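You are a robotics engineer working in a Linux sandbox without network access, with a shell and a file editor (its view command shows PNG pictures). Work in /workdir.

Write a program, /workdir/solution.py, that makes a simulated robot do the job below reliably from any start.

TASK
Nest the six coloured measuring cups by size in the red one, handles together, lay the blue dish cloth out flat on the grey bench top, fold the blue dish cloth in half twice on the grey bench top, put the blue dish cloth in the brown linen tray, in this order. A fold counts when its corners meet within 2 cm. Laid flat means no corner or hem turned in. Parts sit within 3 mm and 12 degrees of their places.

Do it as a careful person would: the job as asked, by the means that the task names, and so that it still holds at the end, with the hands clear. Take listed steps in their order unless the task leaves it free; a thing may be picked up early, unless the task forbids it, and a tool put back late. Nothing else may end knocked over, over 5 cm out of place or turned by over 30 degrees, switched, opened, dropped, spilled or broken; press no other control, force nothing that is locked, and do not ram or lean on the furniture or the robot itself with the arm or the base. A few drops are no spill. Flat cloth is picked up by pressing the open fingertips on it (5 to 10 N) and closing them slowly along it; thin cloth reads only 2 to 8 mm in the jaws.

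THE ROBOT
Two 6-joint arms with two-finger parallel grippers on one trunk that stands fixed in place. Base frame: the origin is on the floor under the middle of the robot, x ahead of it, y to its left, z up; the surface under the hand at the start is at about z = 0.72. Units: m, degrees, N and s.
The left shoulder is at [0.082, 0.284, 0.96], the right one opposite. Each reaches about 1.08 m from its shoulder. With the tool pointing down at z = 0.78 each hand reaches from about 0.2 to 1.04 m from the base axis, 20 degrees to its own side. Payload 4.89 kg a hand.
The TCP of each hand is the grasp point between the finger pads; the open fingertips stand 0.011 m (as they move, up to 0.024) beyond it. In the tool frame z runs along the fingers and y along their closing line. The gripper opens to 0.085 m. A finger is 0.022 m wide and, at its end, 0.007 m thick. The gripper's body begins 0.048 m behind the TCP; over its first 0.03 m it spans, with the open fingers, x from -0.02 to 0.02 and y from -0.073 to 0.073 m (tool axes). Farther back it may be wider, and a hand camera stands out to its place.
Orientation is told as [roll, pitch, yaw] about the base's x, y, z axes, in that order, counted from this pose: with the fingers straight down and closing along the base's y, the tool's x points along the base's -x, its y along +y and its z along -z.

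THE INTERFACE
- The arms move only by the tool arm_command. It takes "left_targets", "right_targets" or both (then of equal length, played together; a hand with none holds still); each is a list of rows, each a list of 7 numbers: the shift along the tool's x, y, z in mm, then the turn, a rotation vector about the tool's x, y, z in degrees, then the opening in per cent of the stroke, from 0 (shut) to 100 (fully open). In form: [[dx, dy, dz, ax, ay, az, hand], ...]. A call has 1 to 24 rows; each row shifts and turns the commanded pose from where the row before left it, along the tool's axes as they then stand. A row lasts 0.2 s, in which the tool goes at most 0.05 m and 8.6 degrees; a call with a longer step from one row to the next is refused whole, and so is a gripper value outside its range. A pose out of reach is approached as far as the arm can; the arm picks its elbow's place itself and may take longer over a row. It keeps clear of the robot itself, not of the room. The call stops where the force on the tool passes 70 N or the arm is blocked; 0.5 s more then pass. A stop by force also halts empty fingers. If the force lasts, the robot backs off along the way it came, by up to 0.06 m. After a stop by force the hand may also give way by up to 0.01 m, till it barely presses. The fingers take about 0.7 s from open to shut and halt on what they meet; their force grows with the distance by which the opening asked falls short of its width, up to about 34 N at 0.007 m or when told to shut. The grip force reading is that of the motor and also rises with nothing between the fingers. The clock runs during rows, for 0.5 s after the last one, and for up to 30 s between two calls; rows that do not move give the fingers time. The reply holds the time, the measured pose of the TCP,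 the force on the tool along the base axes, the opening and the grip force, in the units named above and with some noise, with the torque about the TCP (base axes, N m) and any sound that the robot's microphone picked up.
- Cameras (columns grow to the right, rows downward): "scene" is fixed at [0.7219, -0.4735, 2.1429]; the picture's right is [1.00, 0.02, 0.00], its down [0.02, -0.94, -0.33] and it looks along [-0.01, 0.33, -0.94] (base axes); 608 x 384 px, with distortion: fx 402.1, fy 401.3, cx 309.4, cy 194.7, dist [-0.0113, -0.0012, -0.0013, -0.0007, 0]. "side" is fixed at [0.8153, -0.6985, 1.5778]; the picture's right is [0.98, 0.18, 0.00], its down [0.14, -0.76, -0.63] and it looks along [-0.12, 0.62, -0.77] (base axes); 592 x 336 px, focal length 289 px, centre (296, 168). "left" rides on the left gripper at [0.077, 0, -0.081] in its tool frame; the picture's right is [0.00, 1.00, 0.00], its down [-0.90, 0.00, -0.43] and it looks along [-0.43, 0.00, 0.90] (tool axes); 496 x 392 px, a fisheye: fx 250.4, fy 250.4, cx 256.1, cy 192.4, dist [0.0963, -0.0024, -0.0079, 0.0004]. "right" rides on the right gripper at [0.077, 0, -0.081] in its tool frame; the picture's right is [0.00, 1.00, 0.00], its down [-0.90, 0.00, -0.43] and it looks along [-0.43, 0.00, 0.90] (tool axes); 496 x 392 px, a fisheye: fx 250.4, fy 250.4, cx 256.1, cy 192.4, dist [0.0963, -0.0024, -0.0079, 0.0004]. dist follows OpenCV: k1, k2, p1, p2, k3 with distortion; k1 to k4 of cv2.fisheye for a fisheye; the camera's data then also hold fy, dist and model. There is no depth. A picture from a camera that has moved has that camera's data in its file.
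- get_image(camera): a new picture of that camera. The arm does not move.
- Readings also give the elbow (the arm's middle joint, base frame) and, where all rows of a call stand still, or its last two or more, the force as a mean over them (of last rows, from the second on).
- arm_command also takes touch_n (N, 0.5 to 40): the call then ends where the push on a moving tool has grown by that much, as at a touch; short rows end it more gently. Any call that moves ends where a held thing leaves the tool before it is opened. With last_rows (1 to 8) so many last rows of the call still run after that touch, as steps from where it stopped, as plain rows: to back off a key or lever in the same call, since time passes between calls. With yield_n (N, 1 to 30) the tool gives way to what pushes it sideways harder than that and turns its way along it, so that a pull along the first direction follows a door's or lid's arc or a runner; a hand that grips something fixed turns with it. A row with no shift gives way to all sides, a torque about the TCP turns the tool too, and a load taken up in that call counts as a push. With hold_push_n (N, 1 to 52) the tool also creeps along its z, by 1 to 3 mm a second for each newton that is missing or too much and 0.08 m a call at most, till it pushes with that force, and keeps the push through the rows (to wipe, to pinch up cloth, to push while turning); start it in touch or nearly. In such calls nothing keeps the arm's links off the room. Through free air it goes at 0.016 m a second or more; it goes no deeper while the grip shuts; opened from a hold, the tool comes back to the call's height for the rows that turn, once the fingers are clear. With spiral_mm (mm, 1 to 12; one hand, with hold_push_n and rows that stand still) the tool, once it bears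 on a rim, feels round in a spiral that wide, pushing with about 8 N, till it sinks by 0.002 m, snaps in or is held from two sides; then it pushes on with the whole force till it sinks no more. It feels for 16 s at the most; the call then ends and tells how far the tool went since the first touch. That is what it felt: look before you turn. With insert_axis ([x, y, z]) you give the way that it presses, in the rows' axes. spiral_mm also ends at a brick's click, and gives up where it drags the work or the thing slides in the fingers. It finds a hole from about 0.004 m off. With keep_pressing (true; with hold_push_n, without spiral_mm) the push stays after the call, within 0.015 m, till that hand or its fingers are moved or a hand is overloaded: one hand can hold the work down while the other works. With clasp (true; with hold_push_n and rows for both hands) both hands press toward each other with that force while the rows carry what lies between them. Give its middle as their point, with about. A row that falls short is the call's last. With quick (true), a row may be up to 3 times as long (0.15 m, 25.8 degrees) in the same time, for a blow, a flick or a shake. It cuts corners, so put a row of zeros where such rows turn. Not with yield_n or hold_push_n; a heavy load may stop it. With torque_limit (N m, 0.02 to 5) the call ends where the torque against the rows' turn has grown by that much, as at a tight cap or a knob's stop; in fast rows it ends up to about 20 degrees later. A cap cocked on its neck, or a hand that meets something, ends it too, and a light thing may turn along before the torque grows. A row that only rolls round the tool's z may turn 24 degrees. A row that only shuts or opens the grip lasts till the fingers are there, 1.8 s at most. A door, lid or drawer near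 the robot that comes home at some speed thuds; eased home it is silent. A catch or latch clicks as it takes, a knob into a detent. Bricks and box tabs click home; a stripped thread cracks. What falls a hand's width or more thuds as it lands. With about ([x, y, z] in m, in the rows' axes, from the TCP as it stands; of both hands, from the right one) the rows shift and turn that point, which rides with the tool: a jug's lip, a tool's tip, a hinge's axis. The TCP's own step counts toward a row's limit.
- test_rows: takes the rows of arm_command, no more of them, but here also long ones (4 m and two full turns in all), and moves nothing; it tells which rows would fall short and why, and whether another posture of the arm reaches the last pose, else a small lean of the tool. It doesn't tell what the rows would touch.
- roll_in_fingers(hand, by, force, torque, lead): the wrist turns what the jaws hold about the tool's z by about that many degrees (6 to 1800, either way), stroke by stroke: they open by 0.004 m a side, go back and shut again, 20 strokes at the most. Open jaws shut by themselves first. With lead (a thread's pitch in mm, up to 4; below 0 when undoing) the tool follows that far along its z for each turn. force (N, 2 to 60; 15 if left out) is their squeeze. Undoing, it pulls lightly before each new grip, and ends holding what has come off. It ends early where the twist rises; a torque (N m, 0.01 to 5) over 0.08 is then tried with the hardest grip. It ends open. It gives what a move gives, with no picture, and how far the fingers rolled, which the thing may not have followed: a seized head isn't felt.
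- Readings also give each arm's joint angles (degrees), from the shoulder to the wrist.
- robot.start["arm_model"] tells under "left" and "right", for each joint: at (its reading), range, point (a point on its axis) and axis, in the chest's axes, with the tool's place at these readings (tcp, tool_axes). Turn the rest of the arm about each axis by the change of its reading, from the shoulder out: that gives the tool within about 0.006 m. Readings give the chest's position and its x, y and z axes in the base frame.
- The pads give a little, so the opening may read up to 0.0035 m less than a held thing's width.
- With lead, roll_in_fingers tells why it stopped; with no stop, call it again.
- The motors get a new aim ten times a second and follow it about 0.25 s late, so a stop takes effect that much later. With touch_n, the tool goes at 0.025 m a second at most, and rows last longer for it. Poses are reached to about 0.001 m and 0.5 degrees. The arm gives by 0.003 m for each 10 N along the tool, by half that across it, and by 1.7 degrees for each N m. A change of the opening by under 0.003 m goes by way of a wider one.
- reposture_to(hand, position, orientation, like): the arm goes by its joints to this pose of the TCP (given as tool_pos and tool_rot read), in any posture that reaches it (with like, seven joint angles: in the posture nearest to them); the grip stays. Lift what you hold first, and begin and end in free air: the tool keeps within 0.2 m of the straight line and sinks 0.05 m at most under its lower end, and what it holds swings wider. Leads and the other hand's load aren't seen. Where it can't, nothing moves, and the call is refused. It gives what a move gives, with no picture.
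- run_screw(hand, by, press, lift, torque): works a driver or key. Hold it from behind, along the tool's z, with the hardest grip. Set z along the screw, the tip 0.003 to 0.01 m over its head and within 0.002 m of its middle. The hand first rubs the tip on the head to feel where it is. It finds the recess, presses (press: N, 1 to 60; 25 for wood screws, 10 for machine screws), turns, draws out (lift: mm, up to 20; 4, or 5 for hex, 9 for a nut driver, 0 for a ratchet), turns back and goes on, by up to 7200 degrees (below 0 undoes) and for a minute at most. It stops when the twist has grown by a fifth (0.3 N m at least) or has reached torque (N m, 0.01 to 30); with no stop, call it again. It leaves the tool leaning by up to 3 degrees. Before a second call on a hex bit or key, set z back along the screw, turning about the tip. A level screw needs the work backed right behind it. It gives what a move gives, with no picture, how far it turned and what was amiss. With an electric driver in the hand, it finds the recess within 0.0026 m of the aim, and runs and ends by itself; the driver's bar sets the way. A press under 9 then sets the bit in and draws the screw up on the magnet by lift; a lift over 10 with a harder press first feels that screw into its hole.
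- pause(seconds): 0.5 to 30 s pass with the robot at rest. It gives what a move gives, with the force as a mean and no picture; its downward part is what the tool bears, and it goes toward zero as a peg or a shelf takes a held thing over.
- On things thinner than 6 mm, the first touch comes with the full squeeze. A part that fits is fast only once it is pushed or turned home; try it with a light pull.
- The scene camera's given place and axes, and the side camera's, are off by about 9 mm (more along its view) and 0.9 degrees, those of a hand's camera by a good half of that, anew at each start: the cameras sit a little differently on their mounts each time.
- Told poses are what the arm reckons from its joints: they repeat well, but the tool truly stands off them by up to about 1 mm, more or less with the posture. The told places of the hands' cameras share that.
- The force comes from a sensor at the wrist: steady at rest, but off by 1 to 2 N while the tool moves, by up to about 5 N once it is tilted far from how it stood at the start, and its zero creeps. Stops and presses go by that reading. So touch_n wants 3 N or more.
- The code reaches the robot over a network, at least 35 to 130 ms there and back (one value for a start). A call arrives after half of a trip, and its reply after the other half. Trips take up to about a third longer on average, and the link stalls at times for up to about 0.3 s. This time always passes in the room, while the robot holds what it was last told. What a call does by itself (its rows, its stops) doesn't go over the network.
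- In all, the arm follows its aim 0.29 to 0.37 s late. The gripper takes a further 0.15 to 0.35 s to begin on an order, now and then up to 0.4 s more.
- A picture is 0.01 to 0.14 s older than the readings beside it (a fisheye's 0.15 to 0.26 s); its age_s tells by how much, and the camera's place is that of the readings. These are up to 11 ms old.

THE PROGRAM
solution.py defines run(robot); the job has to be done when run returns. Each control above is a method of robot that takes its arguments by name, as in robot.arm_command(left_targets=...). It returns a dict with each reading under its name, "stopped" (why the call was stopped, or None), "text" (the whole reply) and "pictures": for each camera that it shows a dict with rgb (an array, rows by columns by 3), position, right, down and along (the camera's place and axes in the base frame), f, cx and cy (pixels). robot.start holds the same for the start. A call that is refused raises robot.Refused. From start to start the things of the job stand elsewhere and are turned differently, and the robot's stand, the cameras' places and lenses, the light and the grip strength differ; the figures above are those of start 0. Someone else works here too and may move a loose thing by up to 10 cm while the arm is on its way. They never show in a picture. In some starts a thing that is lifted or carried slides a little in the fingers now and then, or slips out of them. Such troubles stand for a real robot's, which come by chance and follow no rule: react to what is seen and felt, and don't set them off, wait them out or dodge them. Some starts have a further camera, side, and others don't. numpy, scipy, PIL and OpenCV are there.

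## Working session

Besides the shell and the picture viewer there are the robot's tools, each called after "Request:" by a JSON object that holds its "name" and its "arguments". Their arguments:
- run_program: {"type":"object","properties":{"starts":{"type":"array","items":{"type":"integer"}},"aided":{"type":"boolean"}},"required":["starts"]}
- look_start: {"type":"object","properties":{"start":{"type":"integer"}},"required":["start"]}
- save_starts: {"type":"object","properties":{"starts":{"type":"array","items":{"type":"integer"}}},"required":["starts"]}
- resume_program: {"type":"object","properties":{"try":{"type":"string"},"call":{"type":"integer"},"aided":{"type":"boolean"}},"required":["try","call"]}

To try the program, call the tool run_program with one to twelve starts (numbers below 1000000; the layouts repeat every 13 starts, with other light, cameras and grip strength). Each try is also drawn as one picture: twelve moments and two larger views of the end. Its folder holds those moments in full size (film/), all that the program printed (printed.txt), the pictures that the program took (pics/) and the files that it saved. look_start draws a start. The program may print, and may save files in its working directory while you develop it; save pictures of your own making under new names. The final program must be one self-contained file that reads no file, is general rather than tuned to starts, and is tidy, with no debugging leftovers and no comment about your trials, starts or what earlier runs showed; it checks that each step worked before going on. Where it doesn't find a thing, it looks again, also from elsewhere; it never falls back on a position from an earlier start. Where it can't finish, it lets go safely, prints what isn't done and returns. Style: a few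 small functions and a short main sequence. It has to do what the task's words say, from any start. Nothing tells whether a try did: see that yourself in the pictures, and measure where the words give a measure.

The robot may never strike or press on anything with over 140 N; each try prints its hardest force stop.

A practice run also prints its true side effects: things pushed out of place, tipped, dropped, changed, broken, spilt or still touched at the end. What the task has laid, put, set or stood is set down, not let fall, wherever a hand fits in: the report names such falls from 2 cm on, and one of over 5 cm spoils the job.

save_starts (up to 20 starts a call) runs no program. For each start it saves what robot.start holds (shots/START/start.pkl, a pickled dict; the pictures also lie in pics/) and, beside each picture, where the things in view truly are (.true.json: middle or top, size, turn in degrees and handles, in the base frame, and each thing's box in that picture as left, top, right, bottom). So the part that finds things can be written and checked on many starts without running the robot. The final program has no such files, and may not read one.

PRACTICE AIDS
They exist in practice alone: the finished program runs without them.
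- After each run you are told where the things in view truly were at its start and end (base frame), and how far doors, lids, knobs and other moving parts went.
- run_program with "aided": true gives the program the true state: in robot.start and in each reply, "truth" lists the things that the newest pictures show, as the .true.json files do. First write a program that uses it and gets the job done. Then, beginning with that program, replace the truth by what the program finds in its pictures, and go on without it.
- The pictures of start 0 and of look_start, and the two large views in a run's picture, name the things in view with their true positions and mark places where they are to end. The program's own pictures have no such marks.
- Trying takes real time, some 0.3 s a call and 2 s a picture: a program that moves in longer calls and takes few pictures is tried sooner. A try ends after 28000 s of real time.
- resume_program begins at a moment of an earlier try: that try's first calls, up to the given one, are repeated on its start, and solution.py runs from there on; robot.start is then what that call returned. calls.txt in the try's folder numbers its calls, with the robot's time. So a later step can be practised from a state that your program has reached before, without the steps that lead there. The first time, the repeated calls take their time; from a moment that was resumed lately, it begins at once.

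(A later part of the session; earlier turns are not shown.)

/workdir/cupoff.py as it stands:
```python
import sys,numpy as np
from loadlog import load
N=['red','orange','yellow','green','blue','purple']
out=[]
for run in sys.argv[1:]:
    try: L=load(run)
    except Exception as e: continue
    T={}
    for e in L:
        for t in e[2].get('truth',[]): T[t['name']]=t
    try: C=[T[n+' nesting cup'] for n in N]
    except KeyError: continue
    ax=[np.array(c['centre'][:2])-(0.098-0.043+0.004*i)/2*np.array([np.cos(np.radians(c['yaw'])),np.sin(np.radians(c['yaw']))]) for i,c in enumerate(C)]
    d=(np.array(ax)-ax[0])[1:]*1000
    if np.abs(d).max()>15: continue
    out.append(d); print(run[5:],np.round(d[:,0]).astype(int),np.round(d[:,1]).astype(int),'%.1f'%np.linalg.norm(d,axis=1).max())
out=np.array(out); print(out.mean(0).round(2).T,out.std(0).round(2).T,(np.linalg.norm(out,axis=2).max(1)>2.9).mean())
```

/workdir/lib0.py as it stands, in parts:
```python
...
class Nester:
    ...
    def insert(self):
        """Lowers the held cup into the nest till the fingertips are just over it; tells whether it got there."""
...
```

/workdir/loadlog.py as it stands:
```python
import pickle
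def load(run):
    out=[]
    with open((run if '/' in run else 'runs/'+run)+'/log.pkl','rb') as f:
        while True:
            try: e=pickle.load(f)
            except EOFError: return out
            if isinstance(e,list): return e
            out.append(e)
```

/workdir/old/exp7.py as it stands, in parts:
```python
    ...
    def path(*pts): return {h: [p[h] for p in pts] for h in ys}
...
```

Request:
{"name": "run_program", "arguments": {"starts": [312,313,314,315,316,317,318,319,320,321,322,323], "aided": true}}

```text
start 312: the program ran to its end; ended at 1084 s after 447 calls; force stops 0; side effects: none; picture: runs/070_start312/film.png
truly, at the start (base frame, m): orange nesting cup middle [0.797, 0.457, 0.748], turned 177.0 degrees; yellow nesting cup middle [0.599, 0.431, 0.758], turned -48.0 degrees; green nesting cup middle [0.904, 0.325, 0.76], turned 19.0 degrees; blue nesting cup middle [0.723, 0.336, 0.76], turned -90.0 degrees; purple nesting cup middle [0.671, 0.255, 0.76], turned 90.0 degrees; blue dish cloth middle [0.705, -0.099, 0.743], its own corners [[0.649, -0.088, 0.721], [0.642, -0.199, 0.721], [0.696, -0.16, 0.721], [0.766, 0.028, 0.721]], 22% lying open; grey bench top top [0.889, -0.04, 0.72], turned -90.0 degrees; linen tray top [0.818, -0.374, 0.725], turned -75.0 degrees; drying board middle [0.744, 0.295, 0.726], turned -90.0 degrees; red nesting cup middle [0.775, 0.245, 0.76], turned 90.0 degrees; brown linen tray middle [0.818, -0.374, 0.735], turned -75.0 degrees; door lever middle [0.439, 0.772, 1.021], turned to -0.0 degrees (shut 0.0, open 40.0)
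truly, at the end (base frame, m): orange nesting cup middle [0.775, 0.246, 0.764], turned 90.0 degrees; yellow nesting cup middle [0.775, 0.247, 0.768], turned 90.0 degrees; green nesting cup middle [0.774, 0.249, 0.772], turned 90.0 degrees; blue nesting cup middle [0.775, 0.25, 0.776], turned 90.0 degrees; purple nesting cup middle [0.774, 0.253, 0.78], turned 89.0 degrees; blue dish cloth middle [0.813, -0.359, 0.729], its own corners [[0.87, -0.265, 0.734], [0.87, -0.264, 0.726], [0.867, -0.26, 0.727], [0.868, -0.259, 0.728]], 27% lying open; grey bench top top [0.889, -0.04, 0.72], turned -90.0 degrees; linen tray top [0.818, -0.374, 0.725], turned -75.0 degrees; drying board middle [0.744, 0.295, 0.726], turned -90.0 degrees; door lever middle [0.439, 0.772, 1.021], turned to -0.0 degrees (shut 0.0, open 40.0); red nesting cup middle [0.775, 0.245, 0.76], turned 90.0 degrees; brown linen tray middle [0.818, -0.374, 0.735], turned -75.0 degrees
truly, parts that move: door lever turns from 0 (shut) to 40 (open) degrees: -0 at the start, -0 to -0 on the way, -0 at the end

start 313: the program ran to its end; ended at 72 s after 38 calls; force stops 0; side effects: nest cup orange on the floor; picture: runs/070_start313/film.png
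truly, at the start (base frame, m): orange nesting cup middle [0.764, 0.463, 0.75], turned 46.0 degrees; yellow nesting cup middle [0.519, 0.34, 0.76], turned -90.0 degrees; green nesting cup middle [0.827, 0.186, 0.76], turned -31.0 degrees; blue nesting cup middle [0.623, 0.336, 0.76], turned -90.0 degrees; purple nesting cup middle [0.571, 0.255, 0.76], turned 90.0 degrees; blue dish cloth middle [0.612, -0.096, 0.741], its own corners [[0.55, -0.092, 0.721], [0.564, -0.186, 0.721], [0.636, -0.17, 0.721], [0.697, 0.012, 0.721]], 22% lying open; grey bench top top [0.789, -0.04, 0.72], turned -90.0 degrees; linen tray top [0.718, -0.419, 0.725], turned -90.0 degrees; red nesting cup middle [0.675, 0.245, 0.76], turned 90.0 degrees; drying board middle [0.644, 0.295, 0.726], turned -90.0 degrees; brown linen tray middle [0.718, -0.419, 0.735], turned -90.0 degrees
truly, at the end (base frame, m): orange nesting cup middle [0.365, 0.653, 0.028], turned -25.0 degrees; yellow nesting cup middle [0.519, 0.34, 0.76], turned -90.0 degrees; green nesting cup middle [0.827, 0.186, 0.76], turned -31.0 degrees; blue nesting cup middle [0.623, 0.336, 0.76], turned -90.0 degrees; purple nesting cup middle [0.571, 0.255, 0.76], turned 90.0 degrees; blue dish cloth middle [0.612, -0.096, 0.741], its own corners [[0.55, -0.092, 0.721], [0.564, -0.186, 0.721], [0.636, -0.17, 0.721], [0.697, 0.012, 0.721]], 22% lying open; grey bench top top [0.789, -0.04, 0.72], turned -90.0 degrees; linen tray top [0.718, -0.419, 0.725], turned -90.0 degrees; drying board middle [0.644, 0.295, 0.726], turned -90.0 degrees; brown linen tray middle [0.718, -0.419, 0.735], turned -90.0 degrees; red nesting cup middle [0.675, 0.245, 0.76], turned 90.0 degrees; door lever middle [0.339, 0.772, 1.021], turned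 to -0.0 degrees (shut 0.0, open 40.0)
truly, parts that move: door lever turns from 0 (shut) to 40 (open) degrees: -0 at the start, -0 to -0 on the way, -0 at the end
Stopped, since the orange cup is nowhere in sight. Not done: nest the cups, lay the cloth out flat, fold it twice, put it in the tray.

start 314: the program ran to its end; ended at 695 s after 312 calls; force stops 0; side effects: none; picture: runs/070_start314/film.png
truly, at the start (base frame, m): orange nesting cup middle [0.727, 0.442, 0.76], turned -90.0 degrees; yellow nesting cup middle [0.491, 0.374, 0.76], turned -71.0 degrees; green nesting cup middle [0.808, 0.251, 0.748], turned 16.0 degrees; blue nesting cup middle [0.623, 0.436, 0.76], turned -90.0 degrees; purple nesting cup middle [0.522, 0.221, 0.748], turned -130.0 degrees; blue dish cloth middle [0.646, -0.014, 0.74], its own corners [[0.592, -0.044, 0.721], [0.643, -0.118, 0.721], [0.68, -0.081, 0.721], [0.668, 0.14, 0.721]], 23% lying open; grey bench top top [0.789, 0.06, 0.72], turned -90.0 degrees; linen tray top [0.749, -0.273, 0.725], turned -67.0 degrees; red nesting cup middle [0.675, 0.345, 0.76], turned 90.0 degrees; drying board middle [0.644, 0.395, 0.726], turned -90.0 degrees; brown linen tray middle [0.749, -0.273, 0.735], turned -67.0 degrees
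truly, at the end (base frame, m): orange nesting cup middle [0.675, 0.346, 0.764], turned 90.0 degrees; yellow nesting cup middle [0.676, 0.348, 0.768], turned 90.0 degrees; green nesting cup middle [0.676, 0.35, 0.772], turned 90.0 degrees; blue nesting cup middle [0.676, 0.351, 0.776], turned 90.0 degrees; purple nesting cup middle [0.676, 0.354, 0.78], turned 90.0 degrees; blue dish cloth middle [0.749, -0.264, 0.729], its own corners [[0.79, -0.16, 0.735], [0.79, -0.159, 0.727], [0.792, -0.16, 0.726], [0.79, -0.163, 0.736]], 26% lying open; grey bench top top [0.789, 0.06, 0.72], turned -90.0 degrees; linen tray top [0.749, -0.273, 0.725], turned -67.0 degrees; red nesting cup middle [0.675, 0.345, 0.76], turned 90.0 degrees; drying board middle [0.644, 0.395, 0.726], turned -90.0 degrees; brown linen tray middle [0.749, -0.273, 0.735], turned -67.0 degrees

start 315: the program ran to its end; ended at 702 s after 308 calls; force stops 0; side effects: none; picture: runs/070_start315/film.png
truly, at the start (base frame, m): orange nesting cup middle [0.777, 0.392, 0.76], turned -90.0 degrees; yellow nesting cup middle [0.557, 0.446, 0.76], turned 18.0 degrees; green nesting cup middle [0.87, 0.181, 0.748], turned -15.0 degrees; blue nesting cup middle [0.673, 0.386, 0.76], turned -90.0 degrees; purple nesting cup middle [0.605, 0.278, 0.76], turned 2.0 degrees; blue dish cloth middle [0.627, -0.032, 0.74], its own corners [[0.583, -0.053, 0.721], [0.633, -0.136, 0.721], [0.658, -0.094, 0.722], [0.652, 0.131, 0.723]], 24% lying open; grey bench top top [0.839, 0.01, 0.72], turned -90.0 degrees; linen tray top [0.717, -0.298, 0.725], turned -85.0 degrees; red nesting cup middle [0.725, 0.295, 0.76], turned 90.0 degrees; drying board middle [0.694, 0.345, 0.726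], turned -90.0 degrees; brown linen tray middle [0.717, -0.298, 0.735], turned -85.0 degrees
truly, at the end (base frame, m): orange nesting cup middle [0.725, 0.296, 0.764], turned 90.0 degrees; yellow nesting cup middle [0.724, 0.3, 0.768], turned 92.0 degrees; green nesting cup middle [0.726, 0.302, 0.772], turned 90.0 degrees; blue nesting cup middle [0.725, 0.304, 0.776], turned 90.0 degrees; purple nesting cup middle [0.726, 0.305, 0.78], turned 89.0 degrees; blue dish cloth middle [0.716, -0.296, 0.729], its own corners [[0.792, -0.212, 0.73], [0.792, -0.21, 0.728], [0.792, -0.212, 0.726], [0.791, -0.215, 0.731]], 26% lying open; grey bench top top [0.839, 0.01, 0.72], turned -90.0 degrees; linen tray top [0.718, -0.303, 0.725], turned -85.0 degrees; drying board middle [0.694, 0.345, 0.726], turned -90.0 degrees; red nesting cup middle [0.725, 0.295, 0.76], turned 90.0 degrees; brown linen tray middle [0.718, -0.303, 0.735], turned -85.0 degrees
truly, parts that move: door lever turns from 0 (shut) to 40 (open) degrees: -0 at the start, -0 to -0 on the way, -0 at the end

start 316: the program ran to its end; ended at 680 s after 292 calls; force stops 0; side effects: none; picture: runs/070_start316/film.png
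truly, at the start (base frame, m): orange nesting cup middle [0.889, 0.425, 0.76], turned 139.0 degrees; yellow nesting cup middle [0.608, 0.478, 0.747], turned 95.0 degrees; green nesting cup middle [0.946, 0.225, 0.748], turned -94.0 degrees; blue nesting cup middle [0.722, 0.42, 0.76], turned 100.0 degrees; purple nesting cup middle [0.671, 0.255, 0.76], turned 90.0 degrees; blue dish cloth middle [0.816, -0.108, 0.741], its own corners [[0.771, -0.133, 0.721], [0.848, -0.199, 0.721], [0.855, -0.168, 0.724], [0.787, 0.044, 0.721]], 23% lying open; grey bench top top [0.889, -0.04, 0.72], turned -90.0 degrees; linen tray top [0.884, -0.346, 0.725], turned -101.0 degrees; drying board middle [0.744, 0.295, 0.726], turned -90.0 degrees; red nesting cup middle [0.775, 0.245, 0.76], turned 90.0 degrees
truly, at the end (base frame, m): orange nesting cup middle [0.775, 0.248, 0.764], turned 90.0 degrees; yellow nesting cup middle [0.775, 0.251, 0.768], turned 90.0 degrees; green nesting cup middle [0.775, 0.253, 0.772], turned 90.0 degrees; blue nesting cup middle [0.775, 0.257, 0.776], turned 90.0 degrees; purple nesting cup middle [0.775, 0.26, 0.78], turned 90.0 degrees; blue dish cloth middle [0.879, -0.343, 0.729], its own corners [[0.973, -0.278, 0.728], [0.973, -0.276, 0.729], [0.972, -0.282, 0.731], [0.972, -0.282, 0.726]], 27% lying open; grey bench top top [0.889, -0.04, 0.72], turned -90.0 degrees; linen tray top [0.884, -0.35, 0.725], turned -101.0 degrees; drying board middle [0.744, 0.295, 0.726], turned -90.0 degrees; red nesting cup middle [0.775, 0.245, 0.76], turned 90.0 degrees

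start 317: the program ran to its end; ended at 768 s after 338 calls; force stops 0; side effects: none; picture: runs/070_start317/film.png
truly, at the start (base frame, m): orange nesting cup middle [0.862, 0.414, 0.76], turned 3.0 degrees; yellow nesting cup middle [0.605, 0.402, 0.76], turned -27.0 degrees; green nesting cup middle [0.915, 0.224, 0.76], turned -33.0 degrees; blue nesting cup middle [0.723, 0.336, 0.76], turned -90.0 degrees; purple nesting cup middle [0.615, 0.231, 0.76], turned 102.0 degrees; blue dish cloth middle [0.709, -0.074, 0.743], its own corners [[0.656, -0.065, 0.721], [0.662, -0.158, 0.721], [0.694, -0.155, 0.721], [0.805, 0.047, 0.721]], 23% lying open; grey bench top top [0.889, -0.04, 0.72], turned -90.0 degrees; linen tray top [0.832, -0.434, 0.725], turned -128.0 degrees; drying board middle [0.744, 0.295, 0.726], turned -90.0 degrees; red nesting cup middle [0.775, 0.245, 0.76], turned 90.0 degrees
truly, at the end (base frame, m): orange nesting cup middle [0.776, 0.246, 0.764], turned 90.0 degrees; yellow nesting cup middle [0.776, 0.247, 0.768], turned 90.0 degrees; green nesting cup middle [0.776, 0.248, 0.772], turned 90.0 degrees; blue nesting cup middle [0.776, 0.251, 0.776], turned 90.0 degrees; purple nesting cup middle [0.776, 0.254, 0.78], turned 90.0 degrees; blue dish cloth middle [0.825, -0.427, 0.729], its own corners [[0.815, -0.313, 0.726], [0.808, -0.312, 0.726], [0.822, -0.316, 0.732], [0.807, -0.324, 0.726]], 27% lying open; grey bench top top [0.889, -0.04, 0.72], turned -90.0 degrees; linen tray top [0.832, -0.434, 0.725], turned -128.0 degrees; drying board middle [0.744, 0.295, 0.726], turned -90.0 degrees; door lever middle [0.439, 0.772, 1.021], turned to -0.0 degrees (shut 0.0, open 40.0); red nesting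 cup middle [0.775, 0.245, 0.76], turned 90.0 degrees; brown linen tray middle [0.832, -0.434, 0.735], turned -128.0 degrees
truly, parts that move: door lever turns from 0 (shut) to 40 (open) degrees: -0 at the start, -0 to -0 on the way, -0 at the end

start 318: the program ran to its end; ended at 693 s after 337 calls; force stops 0; side effects: none; picture: runs/070_start318/film.png
truly, at the start (base frame, m): orange nesting cup middle [0.682, 0.491, 0.76], turned 75.0 degrees; yellow nesting cup middle [0.459, 0.408, 0.76], turned -128.0 degrees; green nesting cup middle [0.78, 0.254, 0.76], turned 40.0 degrees; blue nesting cup middle [0.573, 0.386, 0.76], turned -90.0 degrees; purple nesting cup middle [0.506, 0.228, 0.76], turned -131.0 degrees; blue dish cloth middle [0.64, -0.016, 0.744], its own corners [[0.579, -0.019, 0.721], [0.61, -0.12, 0.721], [0.645, -0.099, 0.721], [0.682, 0.144, 0.725]], 22% lying open; grey bench top top [0.739, 0.01, 0.72], turned -90.0 degrees; linen tray top [0.591, -0.346, 0.725], turned -65.0 degrees; red nesting cup middle [0.625, 0.295, 0.76], turned 90.0 degrees; drying board middle [0.594, 0.345, 0.726], turned -90.0 degrees; brown linen tray middle [0.591, -0.346, 0.735], turned -65.0 degrees
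truly, at the end (base frame, m): orange nesting cup middle [0.625, 0.298, 0.764], turned 90.0 degrees; yellow nesting cup middle [0.625, 0.301, 0.768], turned 90.0 degrees; green nesting cup middle [0.625, 0.303, 0.772], turned 89.0 degrees; blue nesting cup middle [0.625, 0.305, 0.776], turned 89.0 degrees; purple nesting cup middle [0.625, 0.307, 0.78], turned 89.0 degrees; blue dish cloth middle [0.592, -0.332, 0.728], its own corners [[0.626, -0.224, 0.729], [0.625, -0.222, 0.733], [0.63, -0.23, 0.734], [0.628, -0.226, 0.726]], 27% lying open; grey bench top top [0.739, 0.01, 0.72], turned -90.0 degrees; linen tray top [0.591, -0.346, 0.725], turned -65.0 degrees; brown linen tray middle [0.591, -0.346, 0.735], turned -65.0 degrees; drying board middle [0.594, 0.345, 0.726], turned -90.0 degrees; red nesting cup middle [0.625, 0.295, 0.76], turned 90.0 degrees
truly, parts that move: door lever turns from 0 (shut) to 40 (open) degrees: -0 at the start, -0 to -0 on the way, -0 at the end
Once more, since the hem has rolled over in the jaws.

start 319: the program ran to its end; ended at 915 s after 406 calls; force stops 0; side effects: none; picture: runs/070_start319/film.png
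truly, at the start (base frame, m): orange nesting cup middle [0.677, 0.392, 0.76], turned -90.0 degrees; yellow nesting cup middle [0.452, 0.46, 0.76], turned 100.0 degrees; green nesting cup middle [0.812, 0.194, 0.738], turned -33.0 degrees; blue nesting cup middle [0.573, 0.386, 0.76], turned -90.0 degrees; purple nesting cup middle [0.515, 0.234, 0.748], turned 96.0 degrees; blue dish cloth middle [0.659, -0.074, 0.746], its own corners [[0.61, -0.081, 0.721], [0.637, -0.179, 0.721], [0.691, -0.15, 0.721], [0.715, 0.044, 0.721]], 20% lying open; grey bench top top [0.739, 0.01, 0.72], turned -90.0 degrees; linen tray top [0.712, -0.358, 0.725], turned -105.0 degrees; brown linen tray middle [0.712, -0.358, 0.735], turned -105.0 degrees; drying board middle [0.594, 0.345, 0.726], turned -90.0 degrees; red nesting cup middle [0.625, 0.295, 0.76], turned 90.0 degrees
truly, at the end (base frame, m): orange nesting cup middle [0.626, 0.297, 0.764], turned 90.0 degrees; yellow nesting cup middle [0.626, 0.298, 0.768], turned 89.0 degrees; green nesting cup middle [0.626, 0.302, 0.772], turned 89.0 degrees; blue nesting cup middle [0.626, 0.302, 0.776], turned 90.0 degrees; purple nesting cup middle [0.626, 0.306, 0.78], turned 90.0 degrees; blue dish cloth middle [0.707, -0.348, 0.731], its own corners [[0.801, -0.297, 0.728], [0.804, -0.294, 0.729], [0.804, -0.299, 0.73], [0.804, -0.283, 0.727]], 26% lying open; grey bench top top [0.739, 0.01, 0.72], turned -90.0 degrees; linen tray top [0.712, -0.358, 0.725], turned -105.0 degrees; drying board middle [0.594, 0.345, 0.726], turned -90.0 degrees; red nesting cup middle [0.625, 0.295, 0.76], turned 90.0 degrees; brown linen tray middle [0.712, -0.358, 0.735], turned -105.0 degrees
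Once more, since the corners of a fold don't meet.

start 320: the program ran to its end; ended at 807 s after 354 calls; force stops 0; side effects: none; picture: runs/070_start320/film.png
truly, at the start (base frame, m): orange nesting cup middle [0.727, 0.342, 0.76], turned -90.0 degrees; yellow nesting cup middle [0.509, 0.376, 0.76], turned -108.0 degrees; green nesting cup middle [0.874, 0.315, 0.748], turned -17.0 degrees; blue nesting cup middle [0.623, 0.336, 0.76], turned -90.0 degrees; purple nesting cup middle [0.552, 0.186, 0.76], turned 148.0 degrees; blue dish cloth middle [0.712, -0.09, 0.744], its own corners [[0.659, -0.12, 0.721], [0.708, -0.211, 0.721], [0.734, -0.145, 0.721], [0.715, 0.06, 0.721]], 23% lying open; grey bench top top [0.789, -0.04, 0.72], turned -90.0 degrees; linen tray top [0.728, -0.39, 0.725], turned -75.0 degrees; red nesting cup middle [0.675, 0.245, 0.76], turned 90.0 degrees; drying board middle [0.644, 0.295, 0.726], turned -90.0 degrees
truly, at the end (base frame, m): orange nesting cup middle [0.677, 0.247, 0.764], turned 89.0 degrees; yellow nesting cup middle [0.678, 0.248, 0.768], turned 89.0 degrees; green nesting cup middle [0.678, 0.251, 0.772], turned 90.0 degrees; blue nesting cup middle [0.678, 0.254, 0.776], turned 91.0 degrees; purple nesting cup middle [0.678, 0.256, 0.78], turned 91.0 degrees; blue dish cloth middle [0.719, -0.372, 0.729], its own corners [[0.771, -0.273, 0.735], [0.77, -0.272, 0.726], [0.77, -0.272, 0.728], [0.769, -0.271, 0.735]], 26% lying open; grey bench top top [0.789, -0.04, 0.72], turned -90.0 degrees; linen tray top [0.728, -0.39, 0.725], turned -75.0 degrees; drying board middle [0.644, 0.295, 0.726], turned -90.0 degrees; red nesting cup middle [0.675, 0.245, 0.76], turned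 90.0 degrees; brown linen tray middle [0.728, -0.39, 0.735], turned -75.0 degrees; door lever middle [0.339, 0.772, 1.021], turned to -0.0 degrees (shut 0.0, open 40.0)
truly, parts that move: door lever turns from 0 (shut) to 40 (open) degrees: -0 at the start, -0 to -0 on the way, -0 at the end
Once more, since the corners of a fold don't meet.

start 321: the program ran to its end; ended at 502 s after 248 calls; force stops 0; side effects: none; picture: runs/070_start321/film.png
truly, at the start (base frame, m): orange nesting cup middle [0.761, 0.472, 0.75], turned 44.0 degrees; yellow nesting cup middle [0.505, 0.433, 0.76], turned 84.0 degrees; green nesting cup middle [0.873, 0.241, 0.748], turned 22.0 degrees; blue nesting cup middle [0.623, 0.336, 0.76], turned -90.0 degrees; purple nesting cup middle [0.53, 0.255, 0.76], turned 104.0 degrees; blue dish cloth middle [0.726, -0.073, 0.745], its own corners [[0.673, -0.088, 0.721], [0.732, -0.165, 0.721], [0.756, -0.129, 0.721], [0.743, 0.065, 0.721]], 21% lying open; grey bench top top [0.789, -0.04, 0.72], turned -90.0 degrees; linen tray top [0.648, -0.357, 0.725], turned -79.0 degrees; drying board middle [0.644, 0.295, 0.726], turned -90.0 degrees; red nesting cup middle [0.675, 0.245, 0.76], turned 90.0 degrees; brown linen tray middle [0.648, -0.357, 0.735], turned -79.0 degrees
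truly, at the end (base frame, m): orange nesting cup middle [0.674, 0.247, 0.764], turned 90.0 degrees; yellow nesting cup middle [0.675, 0.249, 0.768], turned 90.0 degrees; green nesting cup middle [0.674, 0.25, 0.772], turned 90.0 degrees; blue nesting cup middle [0.674, 0.252, 0.776], turned 90.0 degrees; purple nesting cup middle [0.674, 0.254, 0.78], turned 89.0 degrees; blue dish cloth middle [0.648, -0.339, 0.729], its own corners [[0.712, -0.246, 0.726], [0.707, -0.25, 0.731], [0.711, -0.244, 0.729], [0.711, -0.245, 0.728]], 26% lying open; grey bench top top [0.789, -0.04, 0.72], turned -90.0 degrees; linen tray top [0.648, -0.357, 0.725], turned -79.0 degrees; brown linen tray middle [0.648, -0.357, 0.735], turned -79.0 degrees; drying board middle [0.644, 0.295, 0.726], turned -90.0 degrees; red nesting cup middle [0.675, 0.245, 0.76], turned 90.0 degrees; door lever middle [0.339, 0.772, 1.021], turned to -0.0 degrees (shut 0.0, open 40.0)
truly, parts that move: door lever turns from 0 (shut) to 40 (open) degrees: -0 at the start, -0 to -0 on the way, -0 at the end

start 322: the program ran to its end; ended at 547 s after 264 calls; force stops 0; side effects: none; picture: runs/070_start322/film.png
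truly, at the start (base frame, m): orange nesting cup middle [0.85, 0.412, 0.76], turned 28.0 degrees; yellow nesting cup middle [0.583, 0.335, 0.76], turned 100.0 degrees; green nesting cup middle [0.971, 0.198, 0.745], turned 11.0 degrees; blue nesting cup middle [0.723, 0.336, 0.76], turned -90.0 degrees; purple nesting cup middle [0.683, 0.182, 0.76], turned -98.0 degrees; blue dish cloth middle [0.744, -0.044, 0.744], its own corners [[0.686, -0.055, 0.721], [0.726, -0.14, 0.721], [0.78, -0.11, 0.721], [0.755, 0.093, 0.731]], 20% lying open; grey bench top top [0.889, -0.04, 0.72], turned -90.0 degrees; linen tray top [0.796, -0.427, 0.725], turned -70.0 degrees; red nesting cup middle [0.775, 0.245, 0.76], turned 90.0 degrees; drying board middle [0.744, 0.295, 0.726], turned -90.0 degrees; brown linen tray middle [0.796, -0.427, 0.735], turned -70.0 degrees
truly, at the end (base frame, m): orange nesting cup middle [0.775, 0.246, 0.764], turned 90.0 degrees; yellow nesting cup middle [0.776, 0.249, 0.768], turned 89.0 degrees; green nesting cup middle [0.776, 0.252, 0.772], turned 89.0 degrees; blue nesting cup middle [0.775, 0.255, 0.776], turned 90.0 degrees; purple nesting cup middle [0.775, 0.256, 0.78], turned 90.0 degrees; blue dish cloth middle [0.794, -0.415, 0.728], its own corners [[0.842, -0.312, 0.727], [0.842, -0.316, 0.731], [0.84, -0.31, 0.73], [0.842, -0.312, 0.729]], 26% lying open; grey bench top top [0.889, -0.04, 0.72], turned -90.0 degrees; linen tray top [0.796, -0.427, 0.725], turned -70.0 degrees; drying board middle [0.744, 0.295, 0.726], turned -90.0 degrees; brown linen tray middle [0.796, -0.427, 0.735], turned -70.0 degrees; red nesting cup middle [0.775, 0.245, 0.76], turned 90.0 degrees
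truly, parts that move: door lever turns from 0 (shut) to 40 (open) degrees: -0 at the start, -0 to -0 on the way, -0 at the end

start 323: the program ran to its end; ended at 672 s after 296 calls; force stops 0; side effects: none; picture: runs/070_start323/film.png
truly, at the start (base frame, m): orange nesting cup middle [0.85, 0.443, 0.756], turned -9.0 degrees; yellow nesting cup middle [0.588, 0.375, 0.76], turned 86.0 degrees; green nesting cup middle [0.863, 0.166, 0.76], turned -91.0 degrees; blue nesting cup middle [0.716, 0.415, 0.76], turned 83.0 degrees; purple nesting cup middle [0.624, 0.184, 0.76], turned -179.0 degrees; blue dish cloth middle [0.716, -0.066, 0.742], its own corners [[0.662, -0.059, 0.721], [0.678, -0.152, 0.721], [0.703, -0.136, 0.722], [0.819, 0.02, 0.721]], 22% lying open; grey bench top top [0.889, -0.04, 0.72], turned -90.0 degrees; linen tray top [0.87, -0.423, 0.725], turned -121.0 degrees; red nesting cup middle [0.775, 0.245, 0.76], turned 90.0 degrees; drying board middle [0.744, 0.295, 0.726], turned -90.0 degrees; brown linen tray middle [0.87, -0.423, 0.735], turned -121.0 degrees
truly, at the end (base frame, m): orange nesting cup middle [0.775, 0.246, 0.764], turned 90.0 degrees; yellow nesting cup middle [0.775, 0.248, 0.768], turned 91.0 degrees; green nesting cup middle [0.776, 0.249, 0.772], turned 89.0 degrees; blue nesting cup middle [0.777, 0.251, 0.776], turned 90.0 degrees; purple nesting cup middle [0.777, 0.253, 0.78], turned 90.0 degrees; blue dish cloth middle [0.876, -0.411, 0.729], its own corners [[0.86, -0.301, 0.733], [0.86, -0.301, 0.726], [0.858, -0.299, 0.728], [0.855, -0.297, 0.733]], 27% lying open; grey bench top top [0.889, -0.04, 0.72], turned -90.0 degrees; linen tray top [0.87, -0.423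, 0.725], turned -121.0 degrees; drying board middle [0.744, 0.295, 0.726], turned -90.0 degrees; door lever middle [0.439, 0.772, 1.021], turned to -0.0 degrees (shut 0.0, open 40.0); red nesting cup middle [0.775, 0.245, 0.76], turned 90.0 degrees; brown linen tray middle [0.87, -0.423, 0.735], turned -121.0 degrees
truly, parts that move: door lever turns from 0 (shut) to 40 (open) degrees: -0 at the start, -0 to -0 on the way, -0 at the end
```

```bash
cd /workdir && for d in runs/070_*; do echo "== $d"; grep -E "^(PH .* (let1|fold1|fold2|tray) |FLAT|EAR|SPOILT|NESTED|!!|CRASH|TAB [1T])" $d/out.txt | cut -c1-130; done; python cupoff.py runs/070_*
```

```text
== runs/070_start312
NESTED 159.3
FLAT [336, 326, 328, 335] 0.733 err [[-4, 0], [-3, 0], [-2, -2], [4, 3]]
TAB 1 True [1.9, 1.9] 906.8
PH #80 let1      0    3   2 |    1    1  10 | 10 [40.3, 40.1] 0.731 928.1
PH #83 fold1     0    4   1 |    1    1   9 | 9 [70.3, 70.1] 0.731 962.9
PH #90 fold2     0    2   2 |   -3   -1   1 |   -2   -1   9 |    4   -1   2 | 9 [40.1, 39.6] 0.735 1018.8
TAB T True [40.1, 5.5] 1048.8
PH #95 tray      2    1   7 |   -2   -1   6 |   -3    0  14 |    3    0   8 | 9 [40.1, 40.1] 0.743 1075.3
== runs/070_start313
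!!SHORT left 34.0 [0.7427, 0.4482, 0.8934] [0.7428, 0.4473, 0.8934] stopped in row 6 (left hand): the held thing left the tool; th
== runs/070_start314
NESTED 171.9
FLAT [319, 328, 329, 334] 0.733 err [[-9, 2], [-5, -4], [1, -1], [-2, -1]]
TAB 1 True [1.9, 1.9] 504.2
PH #54 let1     -6   -3   2 |   -3   -5   0 | 7 [40.3, 40.0] 0.731 524.9
PH #57 fold1    -7   -6   2 |   -2   -2   1 | 9 [70.1, 70.4] 0.732 558.3
PH #66 fold2     0    1   3 |    3   -1   1 |   -3    0  13 |   -1    0  12 | 13 [40.3, 40.3] 0.735 631.0
TAB T True [40.3, 5.9] 660.8
PH #71 tray      2    0   7 |    0   -2   6 |   -2    1  16 |    1    0  15 | 11 [40.3, 39.7] 0.742 687.4
== runs/070_start315
NESTED 155.7
FLAT [337, 338, 336, 334] 0.726 err [[1, 0], [-2, 0], [-2, -2], [-1, 1]]
TAB 1 True [2.1, 2.1] 527.3
PH #52 let1      1   -1   2 |   -1    1   2 | 2 [39.5, 40.0] 0.727 548.6
PH #55 fold1     0    1   2 |    1    1   1 | 2 [69.9, 69.9] 0.728 581.9
PH #62 fold2     2    1   3 |    2    1   1 |   -3   -1   6 |   -1   -1   5 | 7 [40.3, 40.3] 0.738 637.2
TAB T True [40.3, 5.2] 667.4
PH #67 tray      2    0   8 |    0    0   6 |   -3    1  11 |    0    0  10 | 6 [40.3, 40.0] 0.742 693.9
== runs/070_start316
NESTED 153.9
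!!SHORT left 223.8 [0.7127, -0.0101, 0.7968] [0.7129, -0.0099, 0.7778] stopped in row 4 (left hand): the held thing left the tool;
!!SHORT right 223.8 [0.8913, -0.1516, 0.7978] [0.8908, -0.1521, 0.7789] stopped in row 4 (left hand): the held thing left the tool
FLAT [337, 338, 334, 331] 0.724 err [[1, 0], [-3, 1], [-2, -2], [0, 0]]
TAB 1 True [2.0, 2.0] 490.4
PH #51 let1      0    3   2 |    2   -1   2 | 3 [40.0, 40.0] 0.728 511.9
PH #54 fold1    -2    7   2 |    2    1   2 | 7 [70.0, 70.8] 0.728 547.6
PH #61 fold2     1    0   2 |   -5   -1   1 |    1    1   6 |    4   -1   4 | 9 [40.0, 40.3] 0.737 605.1
TAB T True [40.0, 5.3] 635.9
PH #66 tray      2    0   8 |   -3    0   6 |   -3    0  11 |    4    0   9 | 7 [40.0, 40.0] 0.741 671.0
== runs/070_start317
!!SHORT left 154.9 [0.7771, 0.215, 0.8882] [0.7771, 0.2158, 0.8878] stopped in row 8 (left hand): the held thing left the tool; th
NESTED 234.9
FLAT [336, 335, 334, 326] 0.728 err [[-2, 0], [-2, -1], [-3, -1], [1, 3]]
TAB 1 True [2.0, 2.0] 582.5
PH #60 let1     14    1   0 |   -6   -4  19 | 20 [40.5, 39.4] 0.74 604.6
PH #63 fold1    14    1   0 |   -5   -4  17 | 18 [70.0, 70.0] 0.738 640.5
PH #70 fold2     0   -4   1 |    0   10   1 |   -6   -6   8 |    7   -1   1 | 18 [40.5, 40.1] 0.741 699.6
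TAB T True [40.5, 4.4] 731.8
PH #75 tray      0   -4   6 |    0   10   6 |   -7   -6  12 |    7    0   6 | 18 [40.5, 40.1] 0.746 759.7
== runs/070_start318
NESTED 177.6
FLAT [329, 334, 329, 321] 0.735 err [[-5, 7], [0, -2], [1, 0], [-2, 0]]
TAB 1 True [11.2, 2.0] 381.4
SPOILT the hem has rolled over in the jaws 399.0
FLAT [336, 333, 332, 328] 0.736 err [[0, 0], [-3, -2], [0, -1], [0, 3]]
TAB 1 True [2.0, 2.0] 524.4
PH #75 let1      0    3   2 |    1   -3   2 | 3 [40.0, 39.5] 0.729 545.0
PH #78 fold1    -2    3   4 |    1   -3   1 | 5 [70.8, 70.0] 0.728 577.5
PH #85 fold2     1    0   6 |   -1   -1   1 |   -3    0   9 |    4    0   8 | 9 [40.9, 40.0] 0.735 633.0
TAB T True [40.9, 5.6] 662.8
PH #90 tray      2    1   9 |   -1    0   6 |   -5   -1  14 |    4    1  13 | 9 [40.9, 40.0] 0.74 686.5
== runs/070_start319
NESTED 157.9
FLAT [330, 334, 334, 333] 0.727 err [[0, 1], [-1, -1], [-1, 1], [1, -2]]
TAB 1 True [2.0, 2.0] 517.4
PH #56 let1      4    0   2 |    2   -1   1 | 4 [40.1, 40.1] 0.727 538.4
SPOILT the corners of a fold don't meet 569.2
FLAT [326, 334, 330, 333] 0.733 err [[0, 1], [-1, -1], [1, 0], [6, 1]]
TAB 1 True [2.0, 2.0] 737.0
PH #81 let1      1    0   2 |    5   -1   2 | 5 [40.1, 40.1] 0.727 757.5
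PH #84 fold1     0    0   2 |    3   -1   2 | 3 [70.4, 70.4] 0.728 789.5
PH #91 fold2     0    0   2 |    0    0   1 |    0    1   6 |    2   -1   4 | 5 [40.5, 40.5] 0.737 844.7
TAB T True [40.5, 15.6] 875.0
PH #96 tray     -4    1   8 |   10    2   7 |   -5   -2  10 |   -1   -1   9 | 16 [40.5, 40.1] 0.755 907.6
== runs/070_start320
NESTED 193.8
FLAT [333, 336, 330, 336] 0.726 err [[0, -1], [-1, -1], [-2, 0], [0, -1]]
TAB 1 True [1.9, 1.9] 418.6
PH #51 let1      1    0   2 |    3   -1   1 | 3 [39.9, 39.5] 0.729 441.0
SPOILT the corners of a fold don't meet 473.9
FLAT [335, 336, 333, 334] 0.728 err [[-1, 2], [-2, 0], [-3, -1], [-1, -1]]
TAB 1 True [1.9, 1.9] 627.2
PH #70 let1      2   -2   1 |   -2    0   2 | 3 [39.5, 39.5] 0.729 649.0
PH #73 fold1     1   -2   1 |   -3    1   2 | 3 [69.9, 69.9] 0.728 683.5
PH #80 fold2    -1   -1   2 |    0    2   1 |    0   -2   8 |    1    1   6 | 8 [40.3, 39.9] 0.737 741.4
TAB T True [40.3, 6.5] 772.2
PH #85 tray      0    0   8 |    0    0   6 |   -1   -1  15 |    1    1  15 | 9 [40.3, 39.9] 0.742 799.4
== runs/070_start321
NESTED 149.7
FLAT [335, 331, 329, 333] 0.731 err [[-2, 0], [-1, 0], [2, -2], [-3, -2]]
TAB 1 True [2.0, 2.0] 327.0
PH #47 let1      1   -1   1 |    4   -2   1 | 4 [40.4, 40.4] 0.728 348.5
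PH #50 fold1     1   -3   1 |    2   -2   2 | 3 [70.4, 70.0] 0.727 382.3
PH #57 fold2     0   -1   2 |    2    0   1 |   -2    2   6 |    2   -1   4 | 7 [40.4, 39.6] 0.736 438.7
TAB T True [40.4, 5.6] 468.9
PH #62 tray      1   -1   8 |    0   -2   6 |   -3    4  11 |    2   -1   9 | 8 [40.4, 40.0] 0.742 495.0
== runs/070_start322
!!SHORT left 32.3 [0.8238, 0.3986, 0.887] [0.8235, 0.3984, 0.8866] stopped in row 5 (left hand): the held thing left the tool; the
!!SHORT left 49.6 [0.8246, 0.3814, 0.8868] [0.8239, 0.3814, 0.8867] stopped in row 5 (left hand): the held thing left the tool; th
NESTED 210.8
FLAT [328, 331, 334, 325] 0.733 err [[-4, 5], [-1, -1], [-3, 0], [0, -1]]
TAB 1 True [2.0, 2.0] 368.7
PH #48 let1      3   -1   2 |    1   -3   1 | 3 [40.4, 40.0] 0.728 389.8
PH #51 fold1     1   -1   2 |    1   -2   2 | 3 [70.0, 70.8] 0.726 425.4
PH #58 fold2    -1   -1   4 |    0    0   2 |   -1   -1   7 |    4    1   6 | 6 [40.0, 40.0] 0.735 482.5
TAB T True [40.0, 4.8] 513.7
PH #63 tray      0   -1   9 |    0   -1   7 |   -3    1  11 |    3    1  10 | 6 [40.0, 40.4] 0.741 539.6
== runs/070_start323
NESTED 166.8
FLAT [336, 333, 335, 334] 0.727 err [[-4, -1], [2, -1], [-1, -2], [-1, -1]]
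TAB 1 True [1.9, 1.9] 473.0
PH #50 let1      0    0   2 |    2    0   2 | 2 [40.3, 40.3] 0.729 494.8
PH #53 fold1     0    3   1 |    2    0   2 | 3 [70.3, 69.9] 0.728 532.2
PH #62 fold2    -2   -1   3 |   -4    0   1 |    2    0   9 |    6    0   8 | 12 [40.3, 40.7] 0.737 605.2
TAB T True [40.3, 4.6] 636.4
PH #67 tray      0    0   8 |   -2    0   6 |   -2    0  13 |    4    0  13 | 9 [40.3, 40.3] 0.743 664.2
070_start312 [ 0  0 -1  0 -2] [-1 -2 -2 -3 -2] 3.0
070_start314 [0 1 1 1 1] [-1 -1 -1 -2 -1] 2.2
070_start315 [0 0 1 0 0] [-1  1  1  1  0] 1.4
070_start316 [0 0 0 0 0] [1 2 2 4 5] 5.0
070_start317 [1 1 1 1 1] [-1 -2 -3 -2 -1] 3.2
070_start318 [ 0  0 -1 -1 -1] [1 2 2 2 2] 2.1
070_start319 [1 0 0 1 1] [ 0 -1  1 -1  1] 1.4
070_start320 [1 2 3 4 4] [ 0 -1  0  1  1] 3.8
070_start321 [-1  0 -1 -1 -2] [ 0  0 -1 -1 -1] 1.9
070_start322 [0 0 0 0 0] [-1  0  1  2  1] 2.0
070_start323 [0 1 0 2 2] [-1 -1 -2 -2 -2] 2.8
[[ 0.23  0.55  0.42  0.64  0.46]
 [-0.36 -0.27 -0.18 -0.09  0.28]] [[0.65 0.7  1.08 1.24 1.48]
 [0.77 1.36 1.64 2.11 1.96]] 0.36363636363636365
```

```bash
cd /workdir && for s in 312 316 317 320 323; do echo == $s; grep -E "^seated" runs/070_start$s/out.txt | tr '\n' ';'; echo; done; for s in 319 320 317 314; do echo == $s; awk '/let1/{f=1} f{print} /SPOILT|fold1/{if(f)exit}' runs/070_start$s/out.txt | cut -c1-170; done; cat runs/070_start313/out.txt | cut -c1-260
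```

```text
== 312
seated orange True 45.0 [-0.3, -0.6];seated yellow True 73.1 [-0.5, -0.9];seated green True 99.3 [-1.5, -2.4];seated blue True 131.0 [-1.1, -2.5];seated purple True 159.3 [-1.8, -1.8];
== 316
seated orange True 44.4 [-0.2, 0.4];seated yellow True 70.4 [-0.4, 1.2];seated green True 103.5 [0.2, 1.2];seated blue True 129.2 [-0.0, 3.3];seated purple True 153.9 [0.1, 4.2];
== 317
seated orange True 46.8 [0.1, -0.8];seated yellow True 75.6 [0.1, -1.8];seated green True 105.7 [0.9, -2.0];seated blue True 139.4 [0.7, -1.7];seated purple True 234.9 [0.7, -0.9];
== 320
seated orange True 62.4 [-0.1, 0.6];seated yellow True 97.4 [2.2, -0.4];seated green True 127.2 [2.4, 0.7];seated blue True 167.7 [2.3, 1.1];seated purple True 193.8 [2.7, 1.1];
== 323
seated orange True 45.9 [0.0, -1.0];seated yellow True 70.8 [0.2, -0.8];seated green True 104.4 [1.4, -0.6];seated blue True 129.2 [1.5, -1.4];seated purple True 166.8 [1.8, -2.0];
== 319
PH #56 let1      4    0   2 |    2   -1   1 | 4 [40.1, 40.1] 0.727 538.4
stroke [0.67, 0.155] -136 0.02 538.4
stroked 550.7
stroke [0.671, -0.146] 138 0.02 550.7
stroked 562.0
CN #58 corner None
CN #59 corner [ 0.697 -0.135] yaw -2.9 fit 0.99 err [[1, 0], [-2, 0]]
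SPOILT the corners of a fold don't meet 569.2
== 320
PH #51 let1      1    0   2 |    3   -1   1 | 3 [39.9, 39.5] 0.729 441.0
stroke [0.72, 0.114] -136 0.02 441.0
stroked 455.3
stroke [0.72, -0.189] 135 0.02 455.3
stroked 467.3
CN #52 corner [0.744 0.146] yaw 3.5 fit 0.98 err [[-3, 1], [-5, 3]]
CN #53 corner [ 0.744 -0.191] yaw 0.4 fit 0.98 err [[-2, -1], [5, 3]]
SPOILT the corners of a fold don't meet 473.9
== 317
PH #60 let1     14    1   0 |   -6   -4  19 | 20 [40.5, 39.4] 0.74 604.6
stroke [0.827, 0.088] -140 0.02 604.6
stroked 617.9
stroke [0.827, -0.21] 134 0.02 617.9
stroked 630.6
CN #61 corner [0.845 0.105] yaw 0.4 fit 0.99 err [[-2, 2], [12, 3]]
CN #62 corner [ 0.843 -0.231] yaw 0.0 fit 0.99 err [[3, -3], [-2, -7]]
SEE 8 #63 box t 640.5 area 0.473 [] ('open', 0.51, [14, 18, 326, 327, 331, 332], 0.738) None
BOX box [0.764, -0.058] yaw -0.9 depth 0.167 width 0.327 filled 0.96 [[0.847, 0.103, 0.721], [0.84, -0.228, 0.738], [0.845, -0.224, 0.721], [0.833, 0.102, 0.721]]
PH #63 fold1    14    1   0 |   -5   -4  17 | 18 [70.0, 70.0] 0.738 640.5
== 314
PH #54 let1     -6   -3   2 |   -3   -5   0 | 7 [40.3, 40.0] 0.731 524.9
stroke [0.726, 0.222] -135 0.02 524.9
stroked 537.0
stroke [0.724, -0.08] 136 0.02 537.0
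stroked 549.2
CN #55 corner [0.75  0.242] yaw 0.3 fit 0.96 err [[3, 1], [-4, -5]]
CN #56 corner [ 0.741 -0.09 ] yaw -2.3 fit 0.99 err [[-1, -3], [-3, -5]]
SEE 9 #57 box t 558.3 area 0.477 [] ('open', 0.51, [3, 9, 326, 328, 332, 334], 0.732) None
BOX box [0.664, 0.077] yaw -1.0 depth 0.169 width 0.327 filled 0.96 [[0.742, -0.087, 0.722], [0.747, 0.241, 0.723], [0.754, 0.247, 0.721], [0.744, -0.085, 0.721]]
PH #57 fold1    -7   -6   2 |   -2   -2   1 | 9 [70.1, 70.4] 0.732 558.3
BENCH 0.443 -0.067 [0.717, -0.416, 0.725] 0.0 [0.641, 0.172, 0.72] ('err', np.float64(-0.001), [-0.001, 0.003, 0.0], np.float64(0.002))
!!SHORT left 34.0 [0.7427, 0.4482, 0.8934] [0.7428, 0.4473, 0.8934] stopped in row 6 (left hand): the held thing left the tool; the commanded pose is now the measured one 0.0 [-0.4, 0.3, -0.1]
TRY orange 0.0 34.0
```

```bash
cd /workdir && cat > /tmp/s.py <<'E'
import sys,re
sys.path.insert(0,'/workdir')
import numpy as np
from loadlog import load
for run in sys.argv[1:]:
    txt=open(run+'/out.txt').read(); L=load(run)
    for m in re.finditer(r'PH #(\d+) let1',txt):
        i=int(m[1]); oc=[np.array(next(t for t in L[j][2]['truth'] if t['name']=='blue dish cloth')['own_corners']) for j in (i,i+1)]
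        o=np.lexsort((oc[0][:,2],oc[0][:,1]<oc[0][:,1].mean()))
        print(run[-3:],((oc[1]-oc[0])[o]*1000).round().astype(int).tolist())
E
python /tmp/s.py runs/070_*
```

```text
312 [[0, 3, 0], [0, 4, -1], [1, 2, 0], [1, 2, -1]]
314 [[15, 10, 0], [14, 7, 0], [7, 12, 1], [6, 9, 0]]
315 [[1, 2, 0], [0, 4, 0], [3, 2, 0], [5, 2, -1]]
316 [[1, 1, 0], [-1, 5, 0], [0, 1, 0], [0, 3, 0]]
317 [[-1, 1, 0], [-1, 1, 0], [1, -1, 0], [2, -1, -2]]
318 [[-1, 1, 0], [-3, 1, 2], [0, 0, 0], [0, 0, -1]]
319 [[34, 24, 0], [32, 27, 0], [11, 27, 0], [12, 28, 1]]
319 [[0, 1, 0], [-1, 1, 0], [1, -1, 0], [-1, -1, 0]]
320 [[14, 14, 0], [11, 16, 1], [5, 10, 0], [9, 15, -1]]
320 [[3, 2, 0], [2, 2, 0], [0, -1, 0], [-1, 0, 0]]
321 [[1, 2, 0], [1, 0, 0], [0, -1, 1], [-2, -1, 2]]
322 [[1, 1, -1], [-1, 1, -1], [3, 0, 0], [3, 1, 1]]
323 [[4, 0, 0], [4, 3, -1], [0, 3, 0], [0, 3, 0]]
```

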